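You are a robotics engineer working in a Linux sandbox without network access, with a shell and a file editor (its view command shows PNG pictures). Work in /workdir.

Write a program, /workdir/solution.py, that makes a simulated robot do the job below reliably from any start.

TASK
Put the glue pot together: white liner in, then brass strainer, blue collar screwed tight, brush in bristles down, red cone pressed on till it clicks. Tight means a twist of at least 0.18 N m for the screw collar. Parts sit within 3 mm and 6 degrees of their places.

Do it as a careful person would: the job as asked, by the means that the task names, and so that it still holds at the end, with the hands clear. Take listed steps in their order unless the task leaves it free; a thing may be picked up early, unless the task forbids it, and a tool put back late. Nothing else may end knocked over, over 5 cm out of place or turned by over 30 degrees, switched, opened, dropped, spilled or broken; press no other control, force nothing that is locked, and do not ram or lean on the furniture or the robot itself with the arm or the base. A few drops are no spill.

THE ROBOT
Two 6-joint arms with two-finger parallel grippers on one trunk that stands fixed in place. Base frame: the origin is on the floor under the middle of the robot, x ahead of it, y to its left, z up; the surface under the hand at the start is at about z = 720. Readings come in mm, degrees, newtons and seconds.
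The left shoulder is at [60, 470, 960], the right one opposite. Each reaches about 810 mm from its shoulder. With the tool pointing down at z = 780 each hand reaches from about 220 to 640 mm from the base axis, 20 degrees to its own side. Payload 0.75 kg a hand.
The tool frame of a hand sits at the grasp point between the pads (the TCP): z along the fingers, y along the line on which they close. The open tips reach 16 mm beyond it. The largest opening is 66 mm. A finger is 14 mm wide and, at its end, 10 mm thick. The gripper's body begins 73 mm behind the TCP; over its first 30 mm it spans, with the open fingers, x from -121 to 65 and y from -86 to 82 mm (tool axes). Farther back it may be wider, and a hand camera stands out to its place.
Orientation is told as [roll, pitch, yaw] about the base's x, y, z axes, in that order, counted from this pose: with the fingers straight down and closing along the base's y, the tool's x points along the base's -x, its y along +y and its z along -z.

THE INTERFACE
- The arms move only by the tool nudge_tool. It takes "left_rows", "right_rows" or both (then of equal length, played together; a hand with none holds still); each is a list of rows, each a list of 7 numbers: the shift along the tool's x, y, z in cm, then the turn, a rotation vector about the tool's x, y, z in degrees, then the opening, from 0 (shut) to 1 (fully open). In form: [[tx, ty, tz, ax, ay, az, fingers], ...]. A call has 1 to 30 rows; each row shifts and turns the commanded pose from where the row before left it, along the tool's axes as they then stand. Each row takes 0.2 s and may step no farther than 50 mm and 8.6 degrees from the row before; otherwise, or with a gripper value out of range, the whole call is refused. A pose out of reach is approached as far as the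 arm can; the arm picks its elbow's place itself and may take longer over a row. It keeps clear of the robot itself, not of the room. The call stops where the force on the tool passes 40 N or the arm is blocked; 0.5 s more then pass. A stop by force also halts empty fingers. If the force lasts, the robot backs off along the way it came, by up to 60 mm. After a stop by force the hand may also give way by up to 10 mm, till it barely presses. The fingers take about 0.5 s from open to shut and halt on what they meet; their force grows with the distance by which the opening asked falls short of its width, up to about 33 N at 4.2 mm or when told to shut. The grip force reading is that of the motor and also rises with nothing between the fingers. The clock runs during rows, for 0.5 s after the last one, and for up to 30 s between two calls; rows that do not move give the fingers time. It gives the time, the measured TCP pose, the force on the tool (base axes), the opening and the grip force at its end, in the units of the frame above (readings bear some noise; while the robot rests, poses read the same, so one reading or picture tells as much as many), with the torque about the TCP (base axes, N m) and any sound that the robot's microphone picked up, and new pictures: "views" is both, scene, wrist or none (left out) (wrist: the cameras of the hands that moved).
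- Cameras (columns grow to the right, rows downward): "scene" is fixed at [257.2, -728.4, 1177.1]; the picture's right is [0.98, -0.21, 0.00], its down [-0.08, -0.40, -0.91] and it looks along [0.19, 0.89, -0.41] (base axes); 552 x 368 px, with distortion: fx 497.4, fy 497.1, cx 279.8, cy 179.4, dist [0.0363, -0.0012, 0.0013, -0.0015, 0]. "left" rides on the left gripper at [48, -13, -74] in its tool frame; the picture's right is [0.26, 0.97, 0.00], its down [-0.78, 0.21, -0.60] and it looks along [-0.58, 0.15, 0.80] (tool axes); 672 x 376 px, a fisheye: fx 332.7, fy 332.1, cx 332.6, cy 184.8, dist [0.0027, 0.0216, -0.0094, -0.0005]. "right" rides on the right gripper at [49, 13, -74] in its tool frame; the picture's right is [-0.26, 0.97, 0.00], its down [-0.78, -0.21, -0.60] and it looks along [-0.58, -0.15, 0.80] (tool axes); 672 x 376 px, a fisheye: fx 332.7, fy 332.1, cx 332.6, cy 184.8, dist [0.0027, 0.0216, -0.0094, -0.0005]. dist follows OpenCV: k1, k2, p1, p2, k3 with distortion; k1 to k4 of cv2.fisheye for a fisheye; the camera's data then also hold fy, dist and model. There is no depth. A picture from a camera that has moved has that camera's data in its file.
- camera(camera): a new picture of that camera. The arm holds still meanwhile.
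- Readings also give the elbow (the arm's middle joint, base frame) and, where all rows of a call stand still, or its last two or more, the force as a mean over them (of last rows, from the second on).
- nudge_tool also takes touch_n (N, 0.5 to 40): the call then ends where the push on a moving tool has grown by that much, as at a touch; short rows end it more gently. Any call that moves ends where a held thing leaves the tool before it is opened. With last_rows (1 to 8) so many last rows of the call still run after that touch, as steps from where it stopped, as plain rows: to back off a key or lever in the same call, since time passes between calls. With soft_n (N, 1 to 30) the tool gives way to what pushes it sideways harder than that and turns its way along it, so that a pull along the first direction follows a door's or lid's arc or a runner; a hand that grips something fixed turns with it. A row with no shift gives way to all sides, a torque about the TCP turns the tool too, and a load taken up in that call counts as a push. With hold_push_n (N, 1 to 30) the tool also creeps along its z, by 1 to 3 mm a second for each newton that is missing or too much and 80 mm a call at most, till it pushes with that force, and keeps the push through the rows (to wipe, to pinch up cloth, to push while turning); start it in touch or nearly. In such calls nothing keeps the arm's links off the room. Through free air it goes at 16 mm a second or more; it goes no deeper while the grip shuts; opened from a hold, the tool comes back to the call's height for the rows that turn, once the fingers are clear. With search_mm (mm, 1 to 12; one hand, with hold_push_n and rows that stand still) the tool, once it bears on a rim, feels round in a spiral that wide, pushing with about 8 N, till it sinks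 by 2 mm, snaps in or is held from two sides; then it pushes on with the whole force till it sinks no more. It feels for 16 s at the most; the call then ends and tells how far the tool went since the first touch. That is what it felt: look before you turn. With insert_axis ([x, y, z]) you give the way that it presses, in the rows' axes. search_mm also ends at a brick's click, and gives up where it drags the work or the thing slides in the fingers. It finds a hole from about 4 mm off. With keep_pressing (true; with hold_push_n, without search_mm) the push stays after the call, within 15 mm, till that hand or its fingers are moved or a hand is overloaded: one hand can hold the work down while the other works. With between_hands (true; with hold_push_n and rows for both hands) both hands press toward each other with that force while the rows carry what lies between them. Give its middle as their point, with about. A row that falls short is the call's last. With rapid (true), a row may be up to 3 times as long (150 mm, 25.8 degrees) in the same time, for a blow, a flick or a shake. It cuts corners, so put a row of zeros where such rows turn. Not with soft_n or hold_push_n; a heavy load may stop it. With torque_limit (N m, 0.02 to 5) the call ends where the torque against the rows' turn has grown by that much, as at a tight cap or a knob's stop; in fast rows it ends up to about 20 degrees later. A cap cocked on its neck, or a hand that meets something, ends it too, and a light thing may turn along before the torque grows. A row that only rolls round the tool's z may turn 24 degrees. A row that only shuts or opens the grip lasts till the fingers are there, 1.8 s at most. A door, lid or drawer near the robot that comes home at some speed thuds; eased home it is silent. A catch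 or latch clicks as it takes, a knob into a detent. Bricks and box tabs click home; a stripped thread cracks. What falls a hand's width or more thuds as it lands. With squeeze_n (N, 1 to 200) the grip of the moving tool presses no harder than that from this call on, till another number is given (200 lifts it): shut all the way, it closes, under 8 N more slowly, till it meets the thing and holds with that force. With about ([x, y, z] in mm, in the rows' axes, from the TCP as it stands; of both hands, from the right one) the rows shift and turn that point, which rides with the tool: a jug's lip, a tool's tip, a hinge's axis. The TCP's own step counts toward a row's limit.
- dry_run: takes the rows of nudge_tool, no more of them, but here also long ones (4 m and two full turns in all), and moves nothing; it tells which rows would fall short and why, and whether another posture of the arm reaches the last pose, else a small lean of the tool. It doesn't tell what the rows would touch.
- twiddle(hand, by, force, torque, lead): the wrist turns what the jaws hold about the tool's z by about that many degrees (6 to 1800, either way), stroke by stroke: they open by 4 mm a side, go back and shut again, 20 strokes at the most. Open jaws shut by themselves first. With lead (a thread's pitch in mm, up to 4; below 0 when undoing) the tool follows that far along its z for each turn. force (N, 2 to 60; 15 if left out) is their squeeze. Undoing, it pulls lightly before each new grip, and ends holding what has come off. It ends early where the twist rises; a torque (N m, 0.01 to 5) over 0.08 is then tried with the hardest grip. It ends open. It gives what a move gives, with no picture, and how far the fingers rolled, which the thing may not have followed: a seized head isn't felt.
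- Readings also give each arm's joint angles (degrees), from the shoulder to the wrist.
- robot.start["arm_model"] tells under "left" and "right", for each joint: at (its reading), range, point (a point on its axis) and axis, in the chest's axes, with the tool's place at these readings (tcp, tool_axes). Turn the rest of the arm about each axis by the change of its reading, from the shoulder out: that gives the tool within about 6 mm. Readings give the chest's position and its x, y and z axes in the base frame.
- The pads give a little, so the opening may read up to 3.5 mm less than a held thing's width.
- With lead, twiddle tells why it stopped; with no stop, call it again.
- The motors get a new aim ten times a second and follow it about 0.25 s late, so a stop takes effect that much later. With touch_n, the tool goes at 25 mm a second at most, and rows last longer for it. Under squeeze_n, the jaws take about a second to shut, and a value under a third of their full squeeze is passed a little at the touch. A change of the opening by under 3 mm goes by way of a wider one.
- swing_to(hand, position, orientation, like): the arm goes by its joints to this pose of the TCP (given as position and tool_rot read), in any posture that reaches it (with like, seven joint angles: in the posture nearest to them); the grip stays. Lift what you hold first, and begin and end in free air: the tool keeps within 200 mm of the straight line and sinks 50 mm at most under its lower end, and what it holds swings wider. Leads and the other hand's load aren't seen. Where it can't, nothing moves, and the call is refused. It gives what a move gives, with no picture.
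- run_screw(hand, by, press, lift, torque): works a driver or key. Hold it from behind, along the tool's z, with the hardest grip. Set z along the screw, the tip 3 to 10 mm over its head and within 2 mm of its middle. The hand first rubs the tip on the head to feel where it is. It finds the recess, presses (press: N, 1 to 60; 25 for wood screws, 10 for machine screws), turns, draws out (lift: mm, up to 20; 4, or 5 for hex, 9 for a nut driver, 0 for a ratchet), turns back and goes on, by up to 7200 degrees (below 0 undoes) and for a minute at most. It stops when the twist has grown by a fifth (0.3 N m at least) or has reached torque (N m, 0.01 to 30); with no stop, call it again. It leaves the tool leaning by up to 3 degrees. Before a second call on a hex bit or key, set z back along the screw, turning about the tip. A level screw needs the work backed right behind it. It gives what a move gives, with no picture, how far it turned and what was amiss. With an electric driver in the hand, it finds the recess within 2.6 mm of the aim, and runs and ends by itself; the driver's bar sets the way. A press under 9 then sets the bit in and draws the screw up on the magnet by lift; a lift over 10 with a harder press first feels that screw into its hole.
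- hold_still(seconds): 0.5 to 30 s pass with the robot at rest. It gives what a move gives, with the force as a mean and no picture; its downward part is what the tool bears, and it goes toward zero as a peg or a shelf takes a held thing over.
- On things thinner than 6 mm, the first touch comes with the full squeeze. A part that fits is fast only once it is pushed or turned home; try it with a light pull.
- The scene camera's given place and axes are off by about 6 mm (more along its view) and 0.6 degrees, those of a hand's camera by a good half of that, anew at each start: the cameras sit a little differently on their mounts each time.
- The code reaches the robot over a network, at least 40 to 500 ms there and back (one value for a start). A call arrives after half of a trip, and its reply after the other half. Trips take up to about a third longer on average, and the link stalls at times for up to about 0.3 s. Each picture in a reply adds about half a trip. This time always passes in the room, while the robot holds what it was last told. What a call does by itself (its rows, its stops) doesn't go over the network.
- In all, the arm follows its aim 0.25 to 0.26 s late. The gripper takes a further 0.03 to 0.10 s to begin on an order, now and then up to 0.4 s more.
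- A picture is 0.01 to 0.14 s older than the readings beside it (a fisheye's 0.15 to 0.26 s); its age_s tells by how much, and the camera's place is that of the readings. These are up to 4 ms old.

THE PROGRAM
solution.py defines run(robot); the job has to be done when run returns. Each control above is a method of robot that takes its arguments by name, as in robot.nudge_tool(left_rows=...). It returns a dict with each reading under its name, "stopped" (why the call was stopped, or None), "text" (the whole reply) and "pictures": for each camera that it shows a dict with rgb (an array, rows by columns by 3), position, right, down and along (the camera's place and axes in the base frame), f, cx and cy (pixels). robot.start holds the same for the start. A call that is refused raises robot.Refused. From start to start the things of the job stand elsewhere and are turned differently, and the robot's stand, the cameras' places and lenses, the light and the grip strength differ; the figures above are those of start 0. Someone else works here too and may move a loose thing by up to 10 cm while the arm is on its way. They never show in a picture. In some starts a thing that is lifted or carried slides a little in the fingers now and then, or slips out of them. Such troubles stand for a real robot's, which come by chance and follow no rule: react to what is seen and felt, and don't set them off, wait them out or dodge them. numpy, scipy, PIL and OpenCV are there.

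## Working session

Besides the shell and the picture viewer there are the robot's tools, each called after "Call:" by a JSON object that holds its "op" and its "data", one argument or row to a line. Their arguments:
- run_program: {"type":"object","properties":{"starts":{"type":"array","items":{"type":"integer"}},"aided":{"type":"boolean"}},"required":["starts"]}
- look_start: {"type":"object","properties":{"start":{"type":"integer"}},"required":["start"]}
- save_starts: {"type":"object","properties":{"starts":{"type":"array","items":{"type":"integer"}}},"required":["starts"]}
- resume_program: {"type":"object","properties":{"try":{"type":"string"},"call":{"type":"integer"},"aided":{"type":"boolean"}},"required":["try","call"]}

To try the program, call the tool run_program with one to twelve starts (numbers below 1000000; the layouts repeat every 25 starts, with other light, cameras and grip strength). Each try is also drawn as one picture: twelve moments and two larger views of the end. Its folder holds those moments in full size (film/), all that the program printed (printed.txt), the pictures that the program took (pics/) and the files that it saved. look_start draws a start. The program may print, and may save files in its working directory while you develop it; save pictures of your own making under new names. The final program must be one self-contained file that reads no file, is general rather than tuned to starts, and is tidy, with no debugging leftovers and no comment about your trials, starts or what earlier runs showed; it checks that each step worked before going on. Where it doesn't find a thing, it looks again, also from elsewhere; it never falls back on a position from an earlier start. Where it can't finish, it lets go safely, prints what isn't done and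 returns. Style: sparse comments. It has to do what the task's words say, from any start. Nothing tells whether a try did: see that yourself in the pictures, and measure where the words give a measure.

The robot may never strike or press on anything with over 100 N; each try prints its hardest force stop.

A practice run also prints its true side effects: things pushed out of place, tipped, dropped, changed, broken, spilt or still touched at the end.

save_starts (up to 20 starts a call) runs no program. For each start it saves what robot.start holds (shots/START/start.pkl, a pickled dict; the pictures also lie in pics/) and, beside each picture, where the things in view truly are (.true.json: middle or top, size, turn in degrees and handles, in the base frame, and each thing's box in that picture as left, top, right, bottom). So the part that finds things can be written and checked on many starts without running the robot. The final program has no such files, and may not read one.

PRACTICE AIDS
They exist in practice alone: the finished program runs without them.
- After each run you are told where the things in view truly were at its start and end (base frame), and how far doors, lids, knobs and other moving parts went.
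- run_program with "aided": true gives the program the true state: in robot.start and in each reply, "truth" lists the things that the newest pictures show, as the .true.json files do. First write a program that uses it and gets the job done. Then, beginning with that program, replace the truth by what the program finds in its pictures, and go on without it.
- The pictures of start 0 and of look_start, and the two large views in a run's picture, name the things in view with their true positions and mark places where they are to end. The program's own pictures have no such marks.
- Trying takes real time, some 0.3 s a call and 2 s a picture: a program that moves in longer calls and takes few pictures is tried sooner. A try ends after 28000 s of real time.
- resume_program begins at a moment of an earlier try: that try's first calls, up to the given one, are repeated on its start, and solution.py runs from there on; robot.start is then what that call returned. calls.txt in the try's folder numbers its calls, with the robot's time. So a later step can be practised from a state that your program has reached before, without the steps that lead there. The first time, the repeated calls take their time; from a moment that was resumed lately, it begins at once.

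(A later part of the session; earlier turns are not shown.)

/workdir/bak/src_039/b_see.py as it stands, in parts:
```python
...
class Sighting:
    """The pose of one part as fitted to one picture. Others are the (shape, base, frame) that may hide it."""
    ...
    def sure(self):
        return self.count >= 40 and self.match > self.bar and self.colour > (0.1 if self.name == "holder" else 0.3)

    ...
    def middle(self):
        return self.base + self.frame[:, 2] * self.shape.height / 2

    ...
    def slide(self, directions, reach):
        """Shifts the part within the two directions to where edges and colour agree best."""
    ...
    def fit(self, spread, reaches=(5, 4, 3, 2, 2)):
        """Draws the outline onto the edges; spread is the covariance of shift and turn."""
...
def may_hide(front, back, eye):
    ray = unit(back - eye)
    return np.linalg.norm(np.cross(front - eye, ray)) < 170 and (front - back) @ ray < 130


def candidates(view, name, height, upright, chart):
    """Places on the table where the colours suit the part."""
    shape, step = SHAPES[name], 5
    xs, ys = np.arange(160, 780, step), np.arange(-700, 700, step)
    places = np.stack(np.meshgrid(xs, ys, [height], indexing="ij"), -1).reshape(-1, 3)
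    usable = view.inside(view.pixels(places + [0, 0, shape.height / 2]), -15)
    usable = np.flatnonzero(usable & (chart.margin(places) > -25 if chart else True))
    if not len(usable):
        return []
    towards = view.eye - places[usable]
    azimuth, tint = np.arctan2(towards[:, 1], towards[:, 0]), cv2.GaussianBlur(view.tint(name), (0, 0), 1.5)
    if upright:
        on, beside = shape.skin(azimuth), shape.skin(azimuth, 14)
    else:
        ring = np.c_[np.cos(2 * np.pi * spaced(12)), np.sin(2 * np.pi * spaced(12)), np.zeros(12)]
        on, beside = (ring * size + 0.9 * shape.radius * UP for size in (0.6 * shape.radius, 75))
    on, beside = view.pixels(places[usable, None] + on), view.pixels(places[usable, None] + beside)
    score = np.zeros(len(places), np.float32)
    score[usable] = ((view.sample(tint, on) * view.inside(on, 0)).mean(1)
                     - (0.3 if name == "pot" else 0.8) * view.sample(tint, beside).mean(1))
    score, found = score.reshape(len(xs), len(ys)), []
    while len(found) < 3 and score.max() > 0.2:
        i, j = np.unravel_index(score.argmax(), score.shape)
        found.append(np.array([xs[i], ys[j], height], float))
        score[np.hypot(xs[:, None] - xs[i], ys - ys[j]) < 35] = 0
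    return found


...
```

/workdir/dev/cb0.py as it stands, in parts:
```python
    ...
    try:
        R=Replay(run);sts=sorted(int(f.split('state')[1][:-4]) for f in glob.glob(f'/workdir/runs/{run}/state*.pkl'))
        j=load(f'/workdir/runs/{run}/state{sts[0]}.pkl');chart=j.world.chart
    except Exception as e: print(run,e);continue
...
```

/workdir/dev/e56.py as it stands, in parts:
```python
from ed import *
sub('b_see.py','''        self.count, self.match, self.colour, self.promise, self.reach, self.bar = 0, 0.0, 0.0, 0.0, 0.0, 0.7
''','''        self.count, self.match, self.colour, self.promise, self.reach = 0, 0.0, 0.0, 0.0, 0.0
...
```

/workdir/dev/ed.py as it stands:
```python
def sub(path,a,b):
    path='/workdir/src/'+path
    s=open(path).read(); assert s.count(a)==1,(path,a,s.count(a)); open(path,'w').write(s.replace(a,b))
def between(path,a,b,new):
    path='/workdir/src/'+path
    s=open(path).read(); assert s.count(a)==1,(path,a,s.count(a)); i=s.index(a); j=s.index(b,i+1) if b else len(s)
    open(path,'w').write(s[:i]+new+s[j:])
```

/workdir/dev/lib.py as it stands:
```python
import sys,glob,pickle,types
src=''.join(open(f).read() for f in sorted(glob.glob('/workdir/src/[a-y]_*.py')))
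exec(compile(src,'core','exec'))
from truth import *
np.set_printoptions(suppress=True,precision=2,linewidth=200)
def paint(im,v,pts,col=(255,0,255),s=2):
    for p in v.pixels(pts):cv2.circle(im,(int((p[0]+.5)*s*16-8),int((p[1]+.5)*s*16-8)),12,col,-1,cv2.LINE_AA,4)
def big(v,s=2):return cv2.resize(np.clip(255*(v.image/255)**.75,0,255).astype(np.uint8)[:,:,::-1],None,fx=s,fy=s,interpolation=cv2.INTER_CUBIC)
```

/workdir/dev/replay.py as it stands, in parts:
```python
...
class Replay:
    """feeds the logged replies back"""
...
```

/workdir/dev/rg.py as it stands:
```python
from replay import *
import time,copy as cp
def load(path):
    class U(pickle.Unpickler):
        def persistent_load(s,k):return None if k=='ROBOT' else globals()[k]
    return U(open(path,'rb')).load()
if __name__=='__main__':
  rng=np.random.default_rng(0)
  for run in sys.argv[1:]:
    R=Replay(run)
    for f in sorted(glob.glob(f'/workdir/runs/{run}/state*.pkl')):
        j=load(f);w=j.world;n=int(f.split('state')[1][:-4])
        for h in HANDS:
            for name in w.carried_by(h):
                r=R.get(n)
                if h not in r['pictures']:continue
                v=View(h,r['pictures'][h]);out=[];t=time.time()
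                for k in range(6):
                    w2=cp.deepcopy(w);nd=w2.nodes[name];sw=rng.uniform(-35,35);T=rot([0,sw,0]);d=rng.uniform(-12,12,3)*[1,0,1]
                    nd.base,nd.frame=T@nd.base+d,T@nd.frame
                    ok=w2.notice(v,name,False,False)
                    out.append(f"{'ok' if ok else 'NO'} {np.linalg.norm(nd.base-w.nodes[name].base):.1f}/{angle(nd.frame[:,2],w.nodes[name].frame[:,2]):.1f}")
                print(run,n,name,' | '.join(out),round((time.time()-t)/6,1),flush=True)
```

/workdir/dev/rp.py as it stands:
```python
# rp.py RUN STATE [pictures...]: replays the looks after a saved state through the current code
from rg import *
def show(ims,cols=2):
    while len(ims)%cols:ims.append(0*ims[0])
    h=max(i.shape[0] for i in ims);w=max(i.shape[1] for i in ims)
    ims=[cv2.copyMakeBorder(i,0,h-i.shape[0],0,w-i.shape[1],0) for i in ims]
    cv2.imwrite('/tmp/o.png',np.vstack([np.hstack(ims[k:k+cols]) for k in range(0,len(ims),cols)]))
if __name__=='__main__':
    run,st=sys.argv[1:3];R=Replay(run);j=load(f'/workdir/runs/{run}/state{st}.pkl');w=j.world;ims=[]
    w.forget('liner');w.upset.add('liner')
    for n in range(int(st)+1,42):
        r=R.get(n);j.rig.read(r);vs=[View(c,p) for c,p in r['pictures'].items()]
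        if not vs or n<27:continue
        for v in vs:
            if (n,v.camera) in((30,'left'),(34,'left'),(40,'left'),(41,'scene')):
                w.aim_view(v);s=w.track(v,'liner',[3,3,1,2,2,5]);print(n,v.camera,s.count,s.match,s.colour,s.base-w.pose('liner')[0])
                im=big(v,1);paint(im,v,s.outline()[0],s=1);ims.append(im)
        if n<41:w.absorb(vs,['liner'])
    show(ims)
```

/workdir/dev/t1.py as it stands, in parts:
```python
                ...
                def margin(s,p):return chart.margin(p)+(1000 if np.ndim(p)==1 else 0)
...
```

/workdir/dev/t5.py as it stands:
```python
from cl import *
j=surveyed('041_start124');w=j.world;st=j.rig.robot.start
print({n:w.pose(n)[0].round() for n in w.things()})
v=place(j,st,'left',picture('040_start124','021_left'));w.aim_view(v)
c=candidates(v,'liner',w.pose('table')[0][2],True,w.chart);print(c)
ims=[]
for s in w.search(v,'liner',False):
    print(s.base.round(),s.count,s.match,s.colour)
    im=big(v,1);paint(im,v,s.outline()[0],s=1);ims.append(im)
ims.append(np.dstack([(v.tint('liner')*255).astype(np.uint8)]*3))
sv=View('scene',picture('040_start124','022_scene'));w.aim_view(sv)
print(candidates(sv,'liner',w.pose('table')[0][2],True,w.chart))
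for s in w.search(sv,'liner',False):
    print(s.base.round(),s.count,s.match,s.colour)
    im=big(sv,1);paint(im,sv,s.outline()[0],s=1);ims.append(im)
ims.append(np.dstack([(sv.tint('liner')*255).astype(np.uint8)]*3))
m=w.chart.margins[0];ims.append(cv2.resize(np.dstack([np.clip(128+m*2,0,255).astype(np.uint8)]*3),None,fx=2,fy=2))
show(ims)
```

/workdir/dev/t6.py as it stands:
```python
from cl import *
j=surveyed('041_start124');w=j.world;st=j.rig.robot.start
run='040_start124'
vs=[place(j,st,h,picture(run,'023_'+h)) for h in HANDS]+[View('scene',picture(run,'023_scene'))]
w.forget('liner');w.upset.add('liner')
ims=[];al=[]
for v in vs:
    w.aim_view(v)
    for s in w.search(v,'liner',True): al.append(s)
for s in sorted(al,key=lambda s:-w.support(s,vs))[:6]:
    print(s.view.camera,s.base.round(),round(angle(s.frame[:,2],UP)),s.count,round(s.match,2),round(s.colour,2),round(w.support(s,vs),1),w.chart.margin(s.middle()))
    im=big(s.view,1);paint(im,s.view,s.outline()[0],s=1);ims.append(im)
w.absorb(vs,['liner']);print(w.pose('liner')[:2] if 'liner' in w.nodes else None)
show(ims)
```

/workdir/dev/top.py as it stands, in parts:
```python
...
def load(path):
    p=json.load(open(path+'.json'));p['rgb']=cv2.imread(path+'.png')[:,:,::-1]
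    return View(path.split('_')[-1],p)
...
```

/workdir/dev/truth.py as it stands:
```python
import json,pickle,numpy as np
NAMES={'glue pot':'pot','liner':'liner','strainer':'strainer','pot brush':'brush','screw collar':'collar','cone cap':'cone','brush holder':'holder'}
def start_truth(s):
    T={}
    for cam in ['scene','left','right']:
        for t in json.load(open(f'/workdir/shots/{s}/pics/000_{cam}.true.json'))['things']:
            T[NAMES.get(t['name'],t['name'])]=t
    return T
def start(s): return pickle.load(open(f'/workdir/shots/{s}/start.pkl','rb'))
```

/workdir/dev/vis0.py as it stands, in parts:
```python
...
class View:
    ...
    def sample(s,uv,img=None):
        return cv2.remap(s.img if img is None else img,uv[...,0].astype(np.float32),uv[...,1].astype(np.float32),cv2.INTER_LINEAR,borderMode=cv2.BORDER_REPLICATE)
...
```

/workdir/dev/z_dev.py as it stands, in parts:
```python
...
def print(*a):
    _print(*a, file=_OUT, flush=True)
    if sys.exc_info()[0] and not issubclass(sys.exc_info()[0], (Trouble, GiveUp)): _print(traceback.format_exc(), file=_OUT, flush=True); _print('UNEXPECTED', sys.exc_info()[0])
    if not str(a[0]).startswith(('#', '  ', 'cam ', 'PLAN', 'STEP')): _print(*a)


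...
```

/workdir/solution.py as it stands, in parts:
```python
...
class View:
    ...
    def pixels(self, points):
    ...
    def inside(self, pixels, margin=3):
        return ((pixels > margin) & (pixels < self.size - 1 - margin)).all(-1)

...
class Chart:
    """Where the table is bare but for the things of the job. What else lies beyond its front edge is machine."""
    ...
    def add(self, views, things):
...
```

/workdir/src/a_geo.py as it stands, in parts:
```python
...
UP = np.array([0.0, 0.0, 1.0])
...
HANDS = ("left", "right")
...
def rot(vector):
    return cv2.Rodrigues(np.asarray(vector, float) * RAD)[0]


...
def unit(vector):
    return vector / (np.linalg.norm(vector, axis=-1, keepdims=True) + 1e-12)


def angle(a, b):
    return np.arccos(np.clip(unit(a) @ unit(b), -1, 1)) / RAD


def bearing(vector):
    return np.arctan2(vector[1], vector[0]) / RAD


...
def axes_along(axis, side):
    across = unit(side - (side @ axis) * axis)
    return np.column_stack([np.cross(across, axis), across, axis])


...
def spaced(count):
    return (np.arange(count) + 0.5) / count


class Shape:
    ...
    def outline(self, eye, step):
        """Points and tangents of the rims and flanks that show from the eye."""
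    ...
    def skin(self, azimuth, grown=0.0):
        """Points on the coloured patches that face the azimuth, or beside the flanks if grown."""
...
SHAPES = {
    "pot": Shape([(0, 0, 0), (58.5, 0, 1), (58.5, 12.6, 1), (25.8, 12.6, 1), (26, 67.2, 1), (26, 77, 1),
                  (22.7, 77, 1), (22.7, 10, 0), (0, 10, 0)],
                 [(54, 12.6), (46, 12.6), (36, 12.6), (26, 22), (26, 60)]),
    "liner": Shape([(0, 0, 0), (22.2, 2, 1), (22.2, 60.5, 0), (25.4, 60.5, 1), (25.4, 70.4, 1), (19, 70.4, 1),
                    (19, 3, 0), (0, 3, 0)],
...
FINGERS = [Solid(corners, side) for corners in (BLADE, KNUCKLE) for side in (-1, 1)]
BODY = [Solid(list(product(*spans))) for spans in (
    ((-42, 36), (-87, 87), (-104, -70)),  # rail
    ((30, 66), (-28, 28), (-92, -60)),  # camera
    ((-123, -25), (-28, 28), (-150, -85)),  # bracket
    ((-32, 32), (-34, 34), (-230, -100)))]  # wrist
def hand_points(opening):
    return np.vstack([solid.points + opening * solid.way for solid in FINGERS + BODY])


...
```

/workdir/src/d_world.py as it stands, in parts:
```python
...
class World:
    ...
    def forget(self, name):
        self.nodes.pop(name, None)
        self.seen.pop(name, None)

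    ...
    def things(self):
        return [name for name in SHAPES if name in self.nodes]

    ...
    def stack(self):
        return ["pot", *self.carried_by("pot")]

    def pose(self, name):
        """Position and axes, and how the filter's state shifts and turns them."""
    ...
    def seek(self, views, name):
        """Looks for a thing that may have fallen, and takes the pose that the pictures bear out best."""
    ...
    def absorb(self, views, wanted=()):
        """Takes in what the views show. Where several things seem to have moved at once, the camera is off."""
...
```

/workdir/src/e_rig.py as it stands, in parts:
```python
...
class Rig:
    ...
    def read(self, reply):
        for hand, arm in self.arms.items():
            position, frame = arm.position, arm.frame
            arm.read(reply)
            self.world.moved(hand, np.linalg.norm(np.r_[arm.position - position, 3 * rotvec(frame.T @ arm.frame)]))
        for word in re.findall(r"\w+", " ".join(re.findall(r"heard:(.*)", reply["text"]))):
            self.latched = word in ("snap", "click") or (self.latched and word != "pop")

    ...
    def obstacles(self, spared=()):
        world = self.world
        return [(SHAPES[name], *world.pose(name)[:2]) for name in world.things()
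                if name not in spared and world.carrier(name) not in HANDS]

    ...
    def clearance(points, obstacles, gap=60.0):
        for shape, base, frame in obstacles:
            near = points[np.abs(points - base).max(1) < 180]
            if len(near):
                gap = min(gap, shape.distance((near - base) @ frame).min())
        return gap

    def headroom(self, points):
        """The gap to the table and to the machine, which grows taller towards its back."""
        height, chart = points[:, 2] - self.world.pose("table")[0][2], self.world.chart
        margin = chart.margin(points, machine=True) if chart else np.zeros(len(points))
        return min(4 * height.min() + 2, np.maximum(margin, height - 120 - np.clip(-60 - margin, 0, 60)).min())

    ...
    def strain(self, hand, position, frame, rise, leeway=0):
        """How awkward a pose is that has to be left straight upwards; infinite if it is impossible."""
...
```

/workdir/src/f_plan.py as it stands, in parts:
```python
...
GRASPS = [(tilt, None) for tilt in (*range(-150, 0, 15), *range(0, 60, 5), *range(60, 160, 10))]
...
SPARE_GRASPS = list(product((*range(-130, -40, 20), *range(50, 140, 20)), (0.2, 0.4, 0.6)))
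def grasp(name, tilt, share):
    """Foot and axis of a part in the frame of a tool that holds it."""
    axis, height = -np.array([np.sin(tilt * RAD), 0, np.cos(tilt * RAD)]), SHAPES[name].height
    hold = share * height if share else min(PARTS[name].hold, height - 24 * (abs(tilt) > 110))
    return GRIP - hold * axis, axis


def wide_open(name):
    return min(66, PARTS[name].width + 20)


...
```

```bash
cd /workdir/dev; cat > cb1.py <<'E'
from lib import *
import time
def cases(files):
    for f in files:
        m,out=pickle.load(open(f,'rb'));ch=Chart(720);ch.margins=m
        for n,d,vis,h in out:
            v=View.__new__(View);v.__dict__=d;v.image=v.image.astype(np.float32)
            v.hands=[(FINGERS if a==4 else FINGERS+BODY,b,c,e) for a,b,c,e in v.hands]
            yield f[8:-4],n,v,vis,h,ch
def scores(view,name,height,chart):
    shape,step=SHAPES[name],5
    xs, ys = np.arange(160, 780, step), np.arange(-700, 700, step)
    places = np.stack(np.meshgrid(xs, ys, [height], indexing="ij"), -1).reshape(-1, 3)
    places=places[view.inside(view.pixels(places + [0, 0, shape.height / 2]), -15)&(chart.margin(places) > -25)]
    if not len(places):return None
    towards = view.eye - places
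    az, tint = np.arctan2(towards[:, 1], towards[:, 0]), cv2.GaussianBlur(view.tint(name), (0, 0), 1.5)
    on,be=(view.pixels(places[:,None]+p) for p in (shape.skin(az),shape.skin(az,14)))
    O=(view.sample(tint,on)*view.inside(on,0));I=view.inside(on,0).mean(1);B=view.sample(tint,be).reshape(len(places),2,-1).mean(2)
    T=view.sample(cv2.GaussianBlur(view.tint('table'),(0,0),1.5),be).reshape(len(places),2,-1).mean(2)
    k=0.3 if name=='pot' else 0.8;o=O.mean(1)
    return places,{'old':o-k*B.mean(1),'max':o-k*B.max(1),'max1':o-k/0.8*B.max(1),'mul':o*(1-k/0.8*B.max(1)),'mul2':o*(1-k/0.8*B.mean(1))**2,'mul3':o*(1-k/0.8*B.max(1))**2,
      'sq':np.sqrt(O).mean(1)*(1-k/0.8*B.max(1))}
def rank(places,sc,true):
    sc=sc.copy()
    for k in range(10):
        i=sc.argmax()
        if sc[i]<0.05:break
        if np.linalg.norm((places[i]-true)[:2])<20:return k,sc[i]
        sc[np.linalg.norm(places-places[i],axis=1)<35]=-1
    return 10,0
if __name__=='__main__':
    res={}
    for run,n,v,vis,h,ch in cases(sorted(glob.glob('/tmp/cb/*.pkl'))):
        for name in sys.argv[1:]:
            if name in vis and (s:=scores(v,name,h,ch)):
                for k,sc in s[1].items():res.setdefault((name,k),[]).append(rank(s[0],sc,vis[name]))
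    for k,r in res.items():
        r=np.array(r);print(k,len(r),'top1/3/5/8',[round(float(((r[:,0]<t)&(r[:,1]>0.2)).mean()),3) for t in(1,3,5,8)],'thr .1',[round(float(((r[:,0]<t)&(r[:,1]>0.1)).mean()),3) for t in(3,5,8)])
E
(OMP_NUM_THREADS=1 python cb1.py liner pot brush > /tmp/a.txt 2>&1 &  OMP_NUM_THREADS=1 python cb1.py strainer collar cone holder > /tmp/b.txt 2>&1; wait); cat /tmp/a.txt /tmp/b.txt
```

```text
('liner', 'old') 187 top1/3/5/8 [0.588, 0.759, 0.877, 0.925] thr .1 [0.759, 0.877, 0.925]
('liner', 'max') 187 top1/3/5/8 [0.583, 0.791, 0.888, 0.936] thr .1 [0.791, 0.888, 0.936]
('liner', 'max1') 187 top1/3/5/8 [0.572, 0.781, 0.882, 0.941] thr .1 [0.781, 0.882, 0.941]
('liner', 'mul') 187 top1/3/5/8 [0.572, 0.781, 0.882, 0.925] thr .1 [0.781, 0.882, 0.925]
('liner', 'mul2') 187 top1/3/5/8 [0.578, 0.781, 0.877, 0.93] thr .1 [0.781, 0.877, 0.93]
('liner', 'mul3') 187 top1/3/5/8 [0.599, 0.786, 0.877, 0.925] thr .1 [0.786, 0.877, 0.925]
('liner', 'sq') 187 top1/3/5/8 [0.594, 0.791, 0.882, 0.93] thr .1 [0.791, 0.882, 0.93]
('pot', 'old') 187 top1/3/5/8 [0.39, 0.706, 0.77, 0.84] thr .1 [0.706, 0.77, 0.872]
('pot', 'max') 187 top1/3/5/8 [0.39, 0.674, 0.738, 0.797] thr .1 [0.679, 0.743, 0.834]
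('pot', 'max1') 187 top1/3/5/8 [0.289, 0.647, 0.706, 0.77] thr .1 [0.647, 0.706, 0.802]
('pot', 'mul') 187 top1/3/5/8 [0.321, 0.69, 0.759, 0.845] thr .1 [0.69, 0.765, 0.888]
('pot', 'mul2') 187 top1/3/5/8 [0.176, 0.583, 0.668, 0.775] thr .1 [0.583, 0.674, 0.807]
('pot', 'mul3') 187 top1/3/5/8 [0.123, 0.588, 0.69, 0.765] thr .1 [0.588, 0.69, 0.797]
('pot', 'sq') 187 top1/3/5/8 [0.203, 0.674, 0.77, 0.872] thr .1 [0.674, 0.775, 0.882]
('brush', 'old') 146 top1/3/5/8 [0.897, 0.959, 0.966, 0.979] thr .1 [0.959, 0.966, 0.979]
('brush', 'max') 146 top1/3/5/8 [0.884, 0.938, 0.966, 0.973] thr .1 [0.938, 0.966, 0.973]
('brush', 'max1') 146 top1/3/5/8 [0.89, 0.938, 0.959, 0.959] thr .1 [0.938, 0.959, 0.966]
('brush', 'mul') 146 top1/3/5/8 [0.89, 0.938, 0.966, 0.966] thr .1 [0.938, 0.966, 0.966]
('brush', 'mul2') 146 top1/3/5/8 [0.89, 0.945, 0.966, 0.973] thr .1 [0.945, 0.966, 0.973]
('brush', 'mul3') 146 top1/3/5/8 [0.89, 0.938, 0.959, 0.966] thr .1 [0.938, 0.959, 0.966]
('brush', 'sq') 146 top1/3/5/8 [0.89, 0.952, 0.973, 0.973] thr .1 [0.952, 0.973, 0.973]
('strainer', 'old') 163 top1/3/5/8 [0.736, 0.902, 0.939, 0.945] thr .1 [0.908, 0.951, 0.957]
('strainer', 'max') 163 top1/3/5/8 [0.73, 0.902, 0.933, 0.939] thr .1 [0.902, 0.933, 0.939]
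('strainer', 'max1') 163 top1/3/5/8 [0.724, 0.902, 0.939, 0.939] thr .1 [0.908, 0.945, 0.945]
('strainer', 'mul') 163 top1/3/5/8 [0.73, 0.908, 0.945, 0.951] thr .1 [0.908, 0.951, 0.957]
('strainer', 'mul2') 163 top1/3/5/8 [0.736, 0.908, 0.945, 0.951] thr .1 [0.908, 0.951, 0.957]
('strainer', 'mul3') 163 top1/3/5/8 [0.736, 0.902, 0.939, 0.945] thr .1 [0.908, 0.945, 0.951]
('strainer', 'sq') 163 top1/3/5/8 [0.718, 0.914, 0.939, 0.939] thr .1 [0.914, 0.939, 0.945]
('collar', 'old') 145 top1/3/5/8 [0.821, 0.91, 0.966, 0.972] thr .1 [0.91, 0.966, 0.979]
('collar', 'max') 145 top1/3/5/8 [0.766, 0.855, 0.938, 0.938] thr .1 [0.855, 0.938, 0.938]
('collar', 'max1') 145 top1/3/5/8 [0.745, 0.841, 0.903, 0.903] thr .1 [0.841, 0.91, 0.924]
('collar', 'mul') 145 top1/3/5/8 [0.752, 0.883, 0.938, 0.938] thr .1 [0.883, 0.945, 0.945]
('collar', 'mul2') 145 top1/3/5/8 [0.731, 0.876, 0.931, 0.945] thr .1 [0.876, 0.938, 0.952]
('collar', 'mul3') 145 top1/3/5/8 [0.69, 0.821, 0.917, 0.917] thr .1 [0.821, 0.924, 0.924]
('collar', 'sq') 145 top1/3/5/8 [0.717, 0.89, 0.917, 0.938] thr .1 [0.89, 0.917, 0.938]
('holder', 'old') 144 top1/3/5/8 [0.403, 0.604, 0.708, 0.826] thr .1 [0.604, 0.708, 0.826]
('holder', 'max') 144 top1/3/5/8 [0.41, 0.66, 0.764, 0.854] thr .1 [0.66, 0.764, 0.854]
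('holder', 'max1') 144 top1/3/5/8 [0.389, 0.604, 0.729, 0.833] thr .1 [0.604, 0.729, 0.84]
('holder', 'mul') 144 top1/3/5/8 [0.438, 0.646, 0.771, 0.847] thr .1 [0.646, 0.771, 0.847]
('holder', 'mul2') 144 top1/3/5/8 [0.354, 0.604, 0.729, 0.826] thr .1 [0.604, 0.729, 0.826]
('holder', 'mul3') 144 top1/3/5/8 [0.326, 0.535, 0.632, 0.785] thr .1 [0.535, 0.632, 0.785]
('holder', 'sq') 144 top1/3/5/8 [0.347, 0.569, 0.736, 0.812] thr .1 [0.569, 0.736, 0.812]
('cone', 'old') 102 top1/3/5/8 [1.0, 1.0, 1.0, 1.0] thr .1 [1.0, 1.0, 1.0]
('cone', 'max') 102 top1/3/5/8 [1.0, 1.0, 1.0, 1.0] thr .1 [1.0, 1.0, 1.0]
('cone', 'max1') 102 top1/3/5/8 [1.0, 1.0, 1.0, 1.0] thr .1 [1.0, 1.0, 1.0]
('cone', 'mul') 102 top1/3/5/8 [1.0, 1.0, 1.0, 1.0] thr .1 [1.0, 1.0, 1.0]
('cone', 'mul2') 102 top1/3/5/8 [1.0, 1.0, 1.0, 1.0] thr .1 [1.0, 1.0, 1.0]
('cone', 'mul3') 102 top1/3/5/8 [1.0, 1.0, 1.0, 1.0] thr .1 [1.0, 1.0, 1.0]
('cone', 'sq') 102 top1/3/5/8 [1.0, 1.0, 1.0, 1.0] thr .1 [1.0, 1.0, 1.0]
```

```bash
cd /workdir/dev; cat > e58.py <<'E'
from ed import *
sub('b_see.py','while len(found) < 3 and','while len(found) < (10 if upright else 5) and')
E
python e58.py; cat > cb2.py <<'E'
from cb1 import *
res={};T={}
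for run,n,v,vis,h,ch in cases(sorted(glob.glob('/tmp/cb/*.pkl'))[int(sys.argv[1])::2]):
    soft=np.sqrt(cv2.GaussianBlur(v.image,(0,0),1.3)+4);v.slopes=[cv2.Sobel(soft,-1,*o)/8 for o in((1,0),(0,1))]
    for name in SHAPES:
        t=time.time();out=[]
        others=[(SHAPES[k],b,np.eye(3)) for k,b in vis.items() if k!=name]
        for p in candidates(v,name,h,True,ch):
            s=Sighting(v,name,p,np.eye(3),[o for o in others if may_hide(o[1],p,v.eye)]).slide(np.eye(3)[:2],16).fit(np.diag([10,10,10,3,3,1.])**2)
            out.append((s.base,s.count,s.match,s.colour,s.sure() and ch.margin(s.middle())[0]>-15,s.promise,angle(s.frame[:,2],UP)))
        res[run,n,v.camera,name]=(vis.get(name),out,time.time()-t,h)
pickle.dump(res,open(f'/tmp/cbr{sys.argv[1]}.pkl','wb'))
E
(OMP_NUM_THREADS=1 python cb2.py 0 &  OMP_NUM_THREADS=1 python cb2.py 1; wait); cat > cb3.py <<'E'
import pickle,numpy as np
res=pickle.load(open('/tmp/cbr0.pkl','rb'))|pickle.load(open('/tmp/cbr1.pkl','rb'))
ref={}
for (run,n,c,name),r in res.items():
    if r[0] is not None: ref[run,name,n>13]=r[0]
for name in 'pot liner strainer collar brush cone holder'.split():
    line=f'{name:9} t{np.mean([r[2] for k,r in res.items() if k[3]==name]):.2f}'
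    for K in(3,5,8,10):
        hit=tot=false=0
        for (run,n,c,nm),(true,out,t,h) in res.items():
            if nm!=name:continue
            best=max((o for o in out[:K] if o[4]),key=lambda o:o[2],default=None)
            refs=[ref[k] for k in((run,name,False),(run,name,True)) if k in ref]+([true] if true is not None else [])
            ok=best and refs and min(np.linalg.norm(best[0]-r) for r in refs)<35
            if true is not None:tot+=1;hit+=bool(ok)
            if best and not ok:
                false+=1
                if K==10:print('   ',run,n,c,name,best[0].round(),best[1],round(best[2],2),round(best[3],2),round(best[6]),[r.round() for r in refs[:1]])
        line+=f' | K{K} hit {hit}/{tot} false {false}'
    print(line)
E
python cb3.py
```

```text
pot       t0.72 | K3 hit 148/187 false 0 | K5 hit 156/187 false 0 | K8 hit 167/187 false 0 | K10 hit 168/187 false 0
    038_start108 16 left liner [ 381. -169.  719.] 107 0.86 0.64 7 [array([488., 177., 720.])]
liner     t0.74 | K3 hit 151/187 false 0 | K5 hit 163/187 false 0 | K8 hit 170/187 false 1 | K10 hit 170/187 false 1
strainer  t0.45 | K3 hit 145/163 false 0 | K5 hit 151/163 false 0 | K8 hit 151/163 false 0 | K10 hit 151/163 false 0
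collar    t0.43 | K3 hit 140/145 false 0 | K5 hit 142/145 false 0 | K8 hit 142/145 false 0 | K10 hit 142/145 false 0
brush     t0.55 | K3 hit 140/146 false 0 | K5 hit 142/146 false 0 | K8 hit 142/146 false 0 | K10 hit 143/146 false 0
cone      t0.30 | K3 hit 102/102 false 0 | K5 hit 102/102 false 0 | K8 hit 102/102 false 0 | K10 hit 102/102 false 0
holder    t0.64 | K3 hit 103/144 false 0 | K5 hit 115/144 false 0 | K8 hit 123/144 false 0 | K10 hit 128/144 false 0
```

```bash
cd /workdir/dev; cat > t7.py <<'E'
from cb1 import *
for run,n,v,vis,h,ch in cases(['/tmp/cb/038_start108.pkl']):
    if n==16:
        soft=np.sqrt(cv2.GaussianBlur(v.image,(0,0),1.3)+4);v.slopes=[cv2.Sobel(soft,-1,*o)/8 for o in((1,0),(0,1))]
        print({k:b.round() for k,b in vis.items()});im=big(v,2)
        others=[(SHAPES[k],b,np.eye(3)) for k,b in vis.items() if k!='liner']
        for p in candidates(v,'liner',h,True,ch):
            s=Sighting(v,'liner',p,np.eye(3),[o for o in others if may_hide(o[1],p,v.eye)]).slide(np.eye(3)[:2],16).fit(np.diag([10,10,10,3,3,1.])**2)
            print(p,s.base.round(),s.count,s.match,s.colour)
            if s.match>.6:paint(im,v,s.outline()[0])
        cv2.imwrite('/tmp/o.png',im)
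E
python t7.py
```

```text
{'pot': array([489., -73., 720.]), 'liner': array([492., 177., 721.]), 'strainer': array([584.,  73., 720.]), 'brush': array([501., 104., 720.]), 'holder': array([595., -13., 720.])}
[355.    15.   720.04] [350.  18. 720.] 183 0.14511769419219508 0.9495572447776794
[375.    50.   720.04] [374.  46. 718.] 206 0.18104675956167465 0.9079099893569946
[415.   115.   720.04] [423. 106. 717.] 273 0.22026553525920944 0.7195755243301392
[455.   145.   720.04] [448. 144. 722.] 302 0.12827116790330062 0.5642555356025696
[355.   -45.   720.04] [360. -48. 724.] 160 0.15862331279329336 0.7501228451728821
[ 375.   -165.    720.04] [ 381. -169.  719.] 107 0.863579795532828 0.6390765309333801
[340.   -85.   720.04] [ 349. -110.  718.] 139 0.6802327803325926 0.5944708585739136
[385.    95.   720.04] [371. 109. 719.] 146 0.25474612721623047 0.5455971360206604
[410.    70.   720.04] [404.  80. 718.] 239 0.19588299327442407 0.7158559560775757
[ 390.   -130.    720.04] [ 371. -123.  721.] 138 0.35399582529678175 0.3899476230144501
```

View /tmp/o.png

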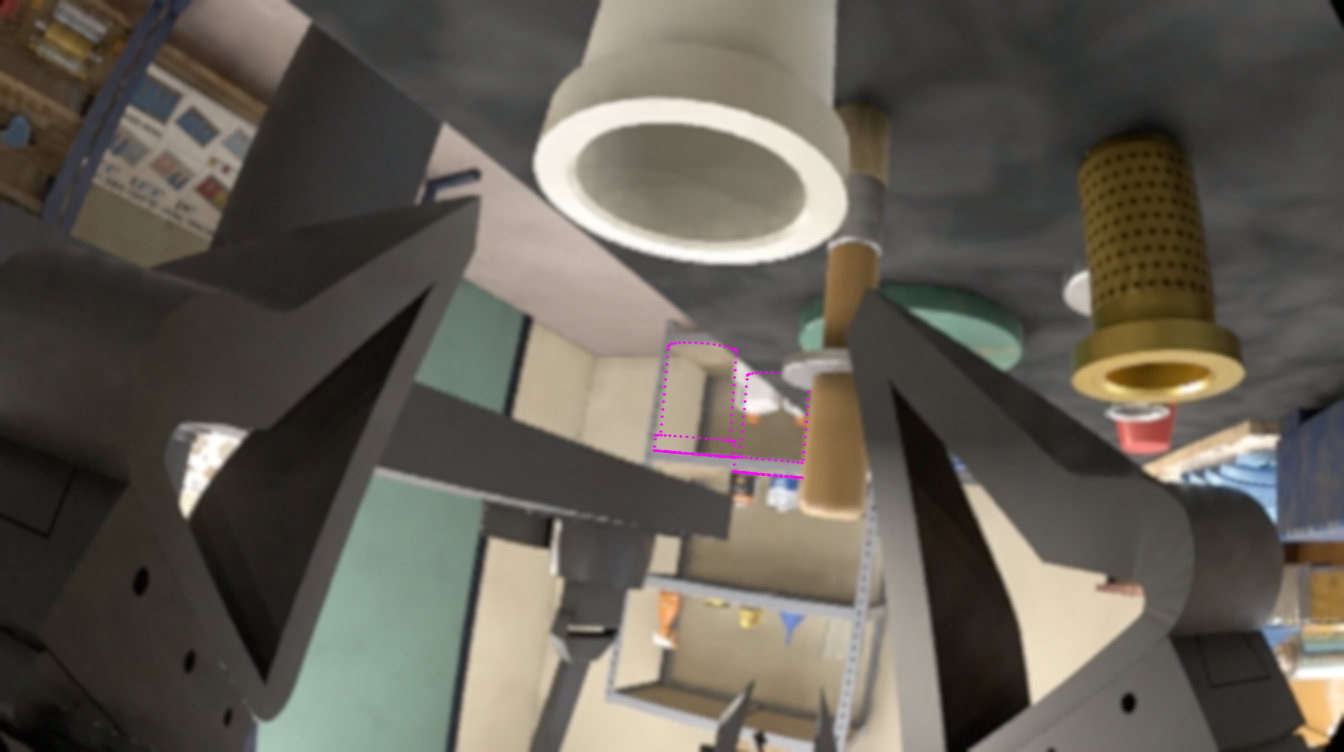

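```bash
cd /workdir/dev; cat > e59.py <<'E'
from ed import *
between('b_see.py','''def candidates(view, name, height, upright, chart):''','''    score, found = score.reshape''','''def candidates(view, name, height, upright, chart):
    """Places on the table, not seen too flat, where the colours suit the part."""
    shape, step = SHAPES[name], 5
    xs, ys = np.arange(160, 780, step), np.arange(-700, 700, step)
    places = np.stack(np.meshgrid(xs, ys, [height], indexing="ij"), -1).reshape(-1, 3)
    tops = places + (shape.height if upright else shape.radius) * UP
    usable = view.inside(view.pixels((places + 2 * tops) / 3), -15) & (unit(view.eye - tops)[:, 2] > 0.2)
    usable = np.flatnonzero(usable & (chart.margin(places) > -25 if chart else True))
    if not len(usable):
        return []
    towards = view.eye - places[usable]
    azimuth, tint = np.arctan2(towards[:, 1], towards[:, 0]), cv2.GaussianBlur(view.tint(name), (0, 0), 1.5)
    if upright:
        on, beside = shape.skin(azimuth), shape.skin(azimuth, 14)
    else:
        ring = np.c_[np.cos(2 * np.pi * spaced(12)), np.sin(2 * np.pi * spaced(12)), np.zeros(12)]
        on, beside = (ring * size + 0.9 * shape.radius * UP for size in (0.6 * shape.radius, 75))
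    on, beside = view.pixels(places[usable, None] + on), view.pixels(places[usable, None] + beside)
    score, inside = np.zeros(len(places), np.float32), view.inside(on, 0)
    score[usable] = ((view.sample(tint, on) * inside).mean(1) / np.maximum(inside.mean(1), 0.6)
                     - (0.3 if name == "pot" else 0.8) * view.sample(tint, beside).mean(1))
''')
E
python e59.py; (OMP_NUM_THREADS=1 python cb2.py 0 &  OMP_NUM_THREADS=1 python cb2.py 1; wait); python cb3.py; OMP_NUM_THREADS=1 python t5.py;  OMP_NUM_THREADS=1 python t6.py
```

```text
pot       t0.60 | K3 hit 150/187 false 0 | K5 hit 161/187 false 0 | K8 hit 168/187 false 0 | K10 hit 168/187 false 0
liner     t0.62 | K3 hit 153/187 false 0 | K5 hit 167/187 false 0 | K8 hit 176/187 false 0 | K10 hit 177/187 false 0
strainer  t0.37 | K3 hit 149/163 false 0 | K5 hit 153/163 false 0 | K8 hit 153/163 false 0 | K10 hit 153/163 false 0
collar    t0.36 | K3 hit 142/145 false 0 | K5 hit 143/145 false 0 | K8 hit 143/145 false 0 | K10 hit 143/145 false 0
brush     t0.44 | K3 hit 135/146 false 0 | K5 hit 137/146 false 0 | K8 hit 137/146 false 0 | K10 hit 137/146 false 0
cone      t0.25 | K3 hit 101/102 false 0 | K5 hit 101/102 false 0 | K8 hit 101/102 false 0 | K10 hit 101/102 false 0
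holder    t0.53 | K3 hit 104/144 false 0 | K5 hit 116/144 false 0 | K8 hit 125/144 false 0 | K10 hit 128/144 false 0
{'pot': array([461., -72., 718.]), 'liner': array([489., 154., 718.]), 'strainer': array([512.,  50., 718.]), 'collar': array([420.,  54., 718.]), 'brush': array([585., 113., 718.]), 'cone': array([ 427., -181.,  718.]), 'holder': array([587., -60., 718.])}
[array([345.  , -20.  , 717.94]), array([365.  ,  10.  , 717.94]), array([345.  , 120.  , 717.94]), array([550.  , 145.  , 717.94]), array([335.  , -55.  , 717.94]), array([400.  , 170.  , 717.94]), array([555.  , 110.  , 717.94]), array([405.  , -75.  , 717.94]), array([595.  ,  70.  , 717.94]), array([405.  ,  60.  , 717.94])]
[345.  -8. 717.] 104 0.24937262190947382 0.9886324405670166
[378.  -6. 717.] 149 0.26855115991720174 0.6731701493263245
[547. 146. 719.] 278 0.7844502301056986 0.5313518643379211
[387. 153. 714.] 137 0.21573082050329176 0.4208178222179413
[558. 105. 717.] 166 0.1526148961468289 0.44071975350379944
[402. -55. 720.] 150 0.27706239139788635 0.5208524465560913
[588.  63. 718.] 36 0.1577151078418098 0.450487345457077
[396.  59. 717.] 135 0.2142963329065524 0.6385477781295776
[array([660.  , 150.  , 717.94]), array([665.  , 110.  , 717.94]), array([655.  , 360.  , 717.94]), array([655.  , 320.  , 717.94]), array([665.  ,  75.  , 717.94]), array([745.  , 110.  , 717.94]), array([650.  , 195.  , 717.94]), array([550.  , 140.  , 717.94]), array([670.  ,  40.  , 717.94]), array([650.  , 265.  , 717.94])]
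[654. 142. 717.] 90 0.49789789830006614 0.9338331818580627
[657. 115. 713.] 86 0.4762333405935999 0.9525890946388245
[673.  93. 717.] 85 0.39625345071390433 0.8150250911712646
[763. 118. 716.] 84 0.4870385689202311 0.9119970798492432
[548. 141. 716.] 69 0.9513052494629569 0.6485322713851929
[673.  60. 717.] 83 0.427958052424504 0.5600000023841858
left [547. 147. 720.] 0 279 0.79 0.51 145.1 [90.8]
scene [548. 141. 716.] 0 69 0.95 0.65 141.9 [91.46]
left [380.  85. 739.] 90 186 0.69 0.49 35.9 [9.21]
scene [552. 136. 788.] 176 61 0.72 0.54 30.7 [91.71]
scene [712.  61. 739.] 88 86 0.7 0.67 21.7 [93.29]
scene [ 692. -364.  740.] 90 60 0.71 0.51 15.9 [-12.67]
(array([546.55, 144.45, 718.92]), array([[ 1., -0.,  0.],
       [ 0.,  1.,  0.],
       [-0., -0.,  1.]]))
```

```bash
cd /workdir/dev; cat > t8.py <<'E'
from rp import *
ims=[]
for f in sorted(glob.glob('/tmp/cb/*.pkl')):
    run=f[8:-4];sts=sorted(int(f.split('state')[1][:-4]) for f in glob.glob(f'/workdir/runs/{run}/state*.pkl'))
    j=load(f'/workdir/runs/{run}/state{sts[0]}.pkl');ch=j.world.chart
    im=np.dstack([np.clip(100+ch.votes*30,0,255).astype(np.uint8)]*3).copy()
    im[np.abs(ch.margins[0])<6]=(0,0,255)
    for n in j.world.things():
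        b=j.world.pose(n)[0];cv2.circle(im,(int((b[1]+750)/5),int((b[0]-150)/5)),int(SHAPES[n].radius/5),(0,255,0),1)
    cv2.putText(im,run[9:],(2,12),0,.45,(0,255,255));ims.append(im)
show(ims,4)
E
python t8.py
```

```text
(no output)
```

View /tmp/o.png

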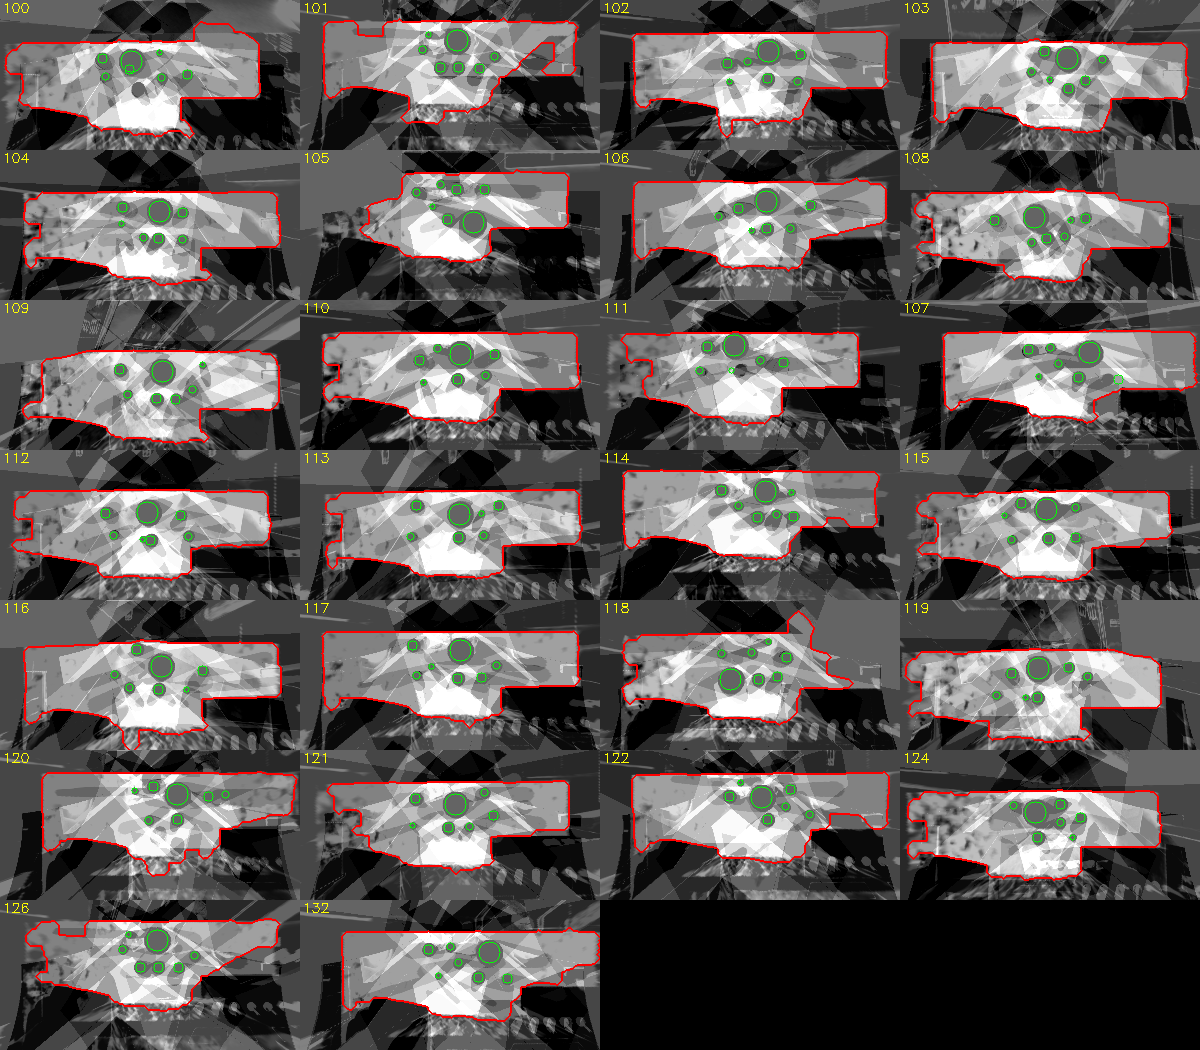

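```bash
cd /workdir/dev; cat > t9.py <<'E'
from rp import *
run='041_start132';R=Replay(run);j=load(f'/workdir/runs/{run}/state47.pkl');w=j.world;rig=j.rig
w.forget('strainer');w.upset.add('strainer')
for n in range(48,75):
    r=R.get(n);rig.read(r);vs=[View(c,p) for c,p in r['pictures'].items()]
    if n==72:w.forget('brush');w.upset.add('brush')
    if n in(50,54,72,74):
        w.absorb(vs,{50:['strainer'],72:['brush']}.get(n,[]))
        if n in(50,54):
            t=time.time();import copy;w2=copy.deepcopy(w);w2.seek(vs,'brush');print(n,'brush',w2.pose('brush')[0],w2.pose('brush')[1][:,2],time.time()-t)
j.start=None;j.rig.robot=None;pickle.dump(j,open('/tmp/j132.pkl','wb'))
for name in('strainer','brush'):
    b,f,_=w.pose(name);ax=f[:,2];print(name,b,ax,bearing(ax))
    for hand in HANDS:
        for tilt,share in GRASPS+SPARE_GRASPS:
            held=grasp(name,tilt,share);side=np.array([0,1.,0])
            first=axes_along(ax,np.cross(UP,ax))@axes_along(held[1],side).T
            for roll in [h+l for h in(0,180) for l in range(-40,41,10)]:
                fr=rot(roll*ax)@first
                if angle(fr[:,2],-UP)>62:continue
                pos=b-fr@held[0];st=rig.strain(hand,pos,fr,60)
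                if st==np.inf:continue
                pts=hand_points(wide_open(name))@fr.T+pos
                c,h=rig.clearance(pts,rig.obstacles([name])),rig.headroom(pts)
                if min(c,h)>-12:print(' ',hand,tilt,share,roll,'strain',round(st),'clear',round(c,1),'head',round(h,1),'low',round(pts[:,2].min()-720,1))
E
OMP_NUM_THREADS=1 python t9.py
```

```text
50 brush [527.68 -59.92 719.92] [-0.  0.  1.] 17.436100244522095
54 brush [530.18 -65.41 727.78] [ 0.6  -0.78  0.15] 6.943052530288696
strainer [511.33 -39.71 737.32] [0.99 0.11 0.11] 6.136254275805739
  right -120 None 180 strain 16 clear -1.8 head 43.9 low 10.6
  right -120 None 190 strain 6 clear -4.3 head 20.0 low 4.7
  right -120 None 200 strain 12 clear -10.5 head -1.7 low -0.8
  right -105 None 200 strain 21 clear 5.7 head 5.5 low 1.0
  right 110 None 10 strain 31 clear 4.0 head 24.7 low 5.8
  right 110 None 20 strain 8 clear -0.8 head 3.1 low 0.4
  right 120 None 0 strain 17 clear -3.1 head 40.5 low 9.8
  right 120 None 10 strain 5 clear -5.4 head 16.7 low 3.8
  right 130 None -10 strain 33 clear 1.2 head 18.3 low 4.2
  right 130 None 0 strain 9 clear -3.8 head 42.2 low 10.2
  right 130 None 10 strain 10 clear -8.0 head 18.3 low 4.2
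  right 140 None -10 strain 29 clear 0.3 head 8.5 low 1.8
  right 140 None 0 strain 13 clear -4.1 head 27.5 low 6.5
  right 140 None 20 strain 8 clear -10.6 head -9.2 low -2.6
  right -110 0.2 180 strain 9 clear -10.0 head 29.1 low 6.9
  right -110 0.2 190 strain 5 clear -8.4 head 5.3 low 1.0
  right -110 0.4 180 strain 19 clear -9.0 head 35.2 low 8.5
  right -110 0.4 190 strain 6 clear -7.7 head 11.4 low 2.5
  right -110 0.4 200 strain 6 clear -10.0 head -10.4 low -2.9
  right -110 0.6 180 strain 34 clear -2.4 head 41.3 low 10.0
  right -110 0.6 190 strain 8 clear -5.5 head 17.4 low 4.0
  right -110 0.6 200 strain 5 clear -7.6 head -4.3 low -1.4
  right -90 0.4 200 strain 37 clear -9.1 head -8.1 low -2.4
  right 110 0.2 0 strain 8 clear -9.2 head 26.7 low 6.3
  right 110 0.2 10 strain 3 clear -7.6 head 2.8 low 0.4
  right 110 0.4 0 strain 21 clear -9.7 head 32.7 low 7.8
  right 110 0.4 10 strain 4 clear -10.2 head 8.9 low 1.9
  right 110 0.6 10 strain 7 clear -8.4 head 15.0 low 3.4
  right 110 0.6 20 strain 2 clear -9.0 head -6.6 low -2.0
  right 130 0.2 -10 strain 10 clear -6.9 head 4.5 low 0.8
  right 130 0.2 0 strain 8 clear -9.5 head 28.4 low 6.7
  right 130 0.2 10 strain 11 clear -9.4 head 4.5 low 0.8
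  right 130 0.4 -10 strain 20 clear -7.3 head 10.6 low 2.3
  right 130 0.4 0 strain 8 clear -8.6 head 34.4 low 8.3
  right 130 0.4 10 strain 11 clear -11.2 head 10.6 low 2.3
  right 130 0.6 -10 strain 30 clear -0.4 head 16.7 low 3.8
  right 130 0.6 0 strain 7 clear -6.3 head 40.5 low 9.8
  right 130 0.6 10 strain 10 clear -7.9 head 16.7 low 3.8
  right 130 0.6 20 strain 17 clear -10.5 head -4.9 low -1.6
brush [530.52 -67.03 729.86] [ 0.65 -0.76  0.06] -49.27646156924493
  right -120 None 200 strain 17 clear 4.6 head -11.7 low -3.3
  right -105 None 200 strain 5 clear 27.4 head -10.2 low -2.9
  right -90 None 200 strain 5 clear 59.2 head -7.4 low -2.2
  right -75 None 200 strain 12 clear 60.0 head -10.4 low -2.9
  right 90 None 20 strain 4 clear 55.6 head -7.8 low -2.3
  right 100 None 10 strain 35 clear 34.0 head 0.8 low -0.1
  right 100 None 20 strain 5 clear 40.1 head -10.8 low -3.1
  right -90 0.2 190 strain 29 clear 1.8 head -12.0 low -3.3
  right -90 0.4 190 strain 30 clear 19.5 head -6.9 low -2.1
  right -90 0.6 190 strain 32 clear 37.8 head -1.9 low -0.8
  right 90 0.4 10 strain 30 clear 15.5 head -7.3 low -2.2
  right 90 0.6 10 strain 33 clear 33.8 head -2.2 low -0.9
```

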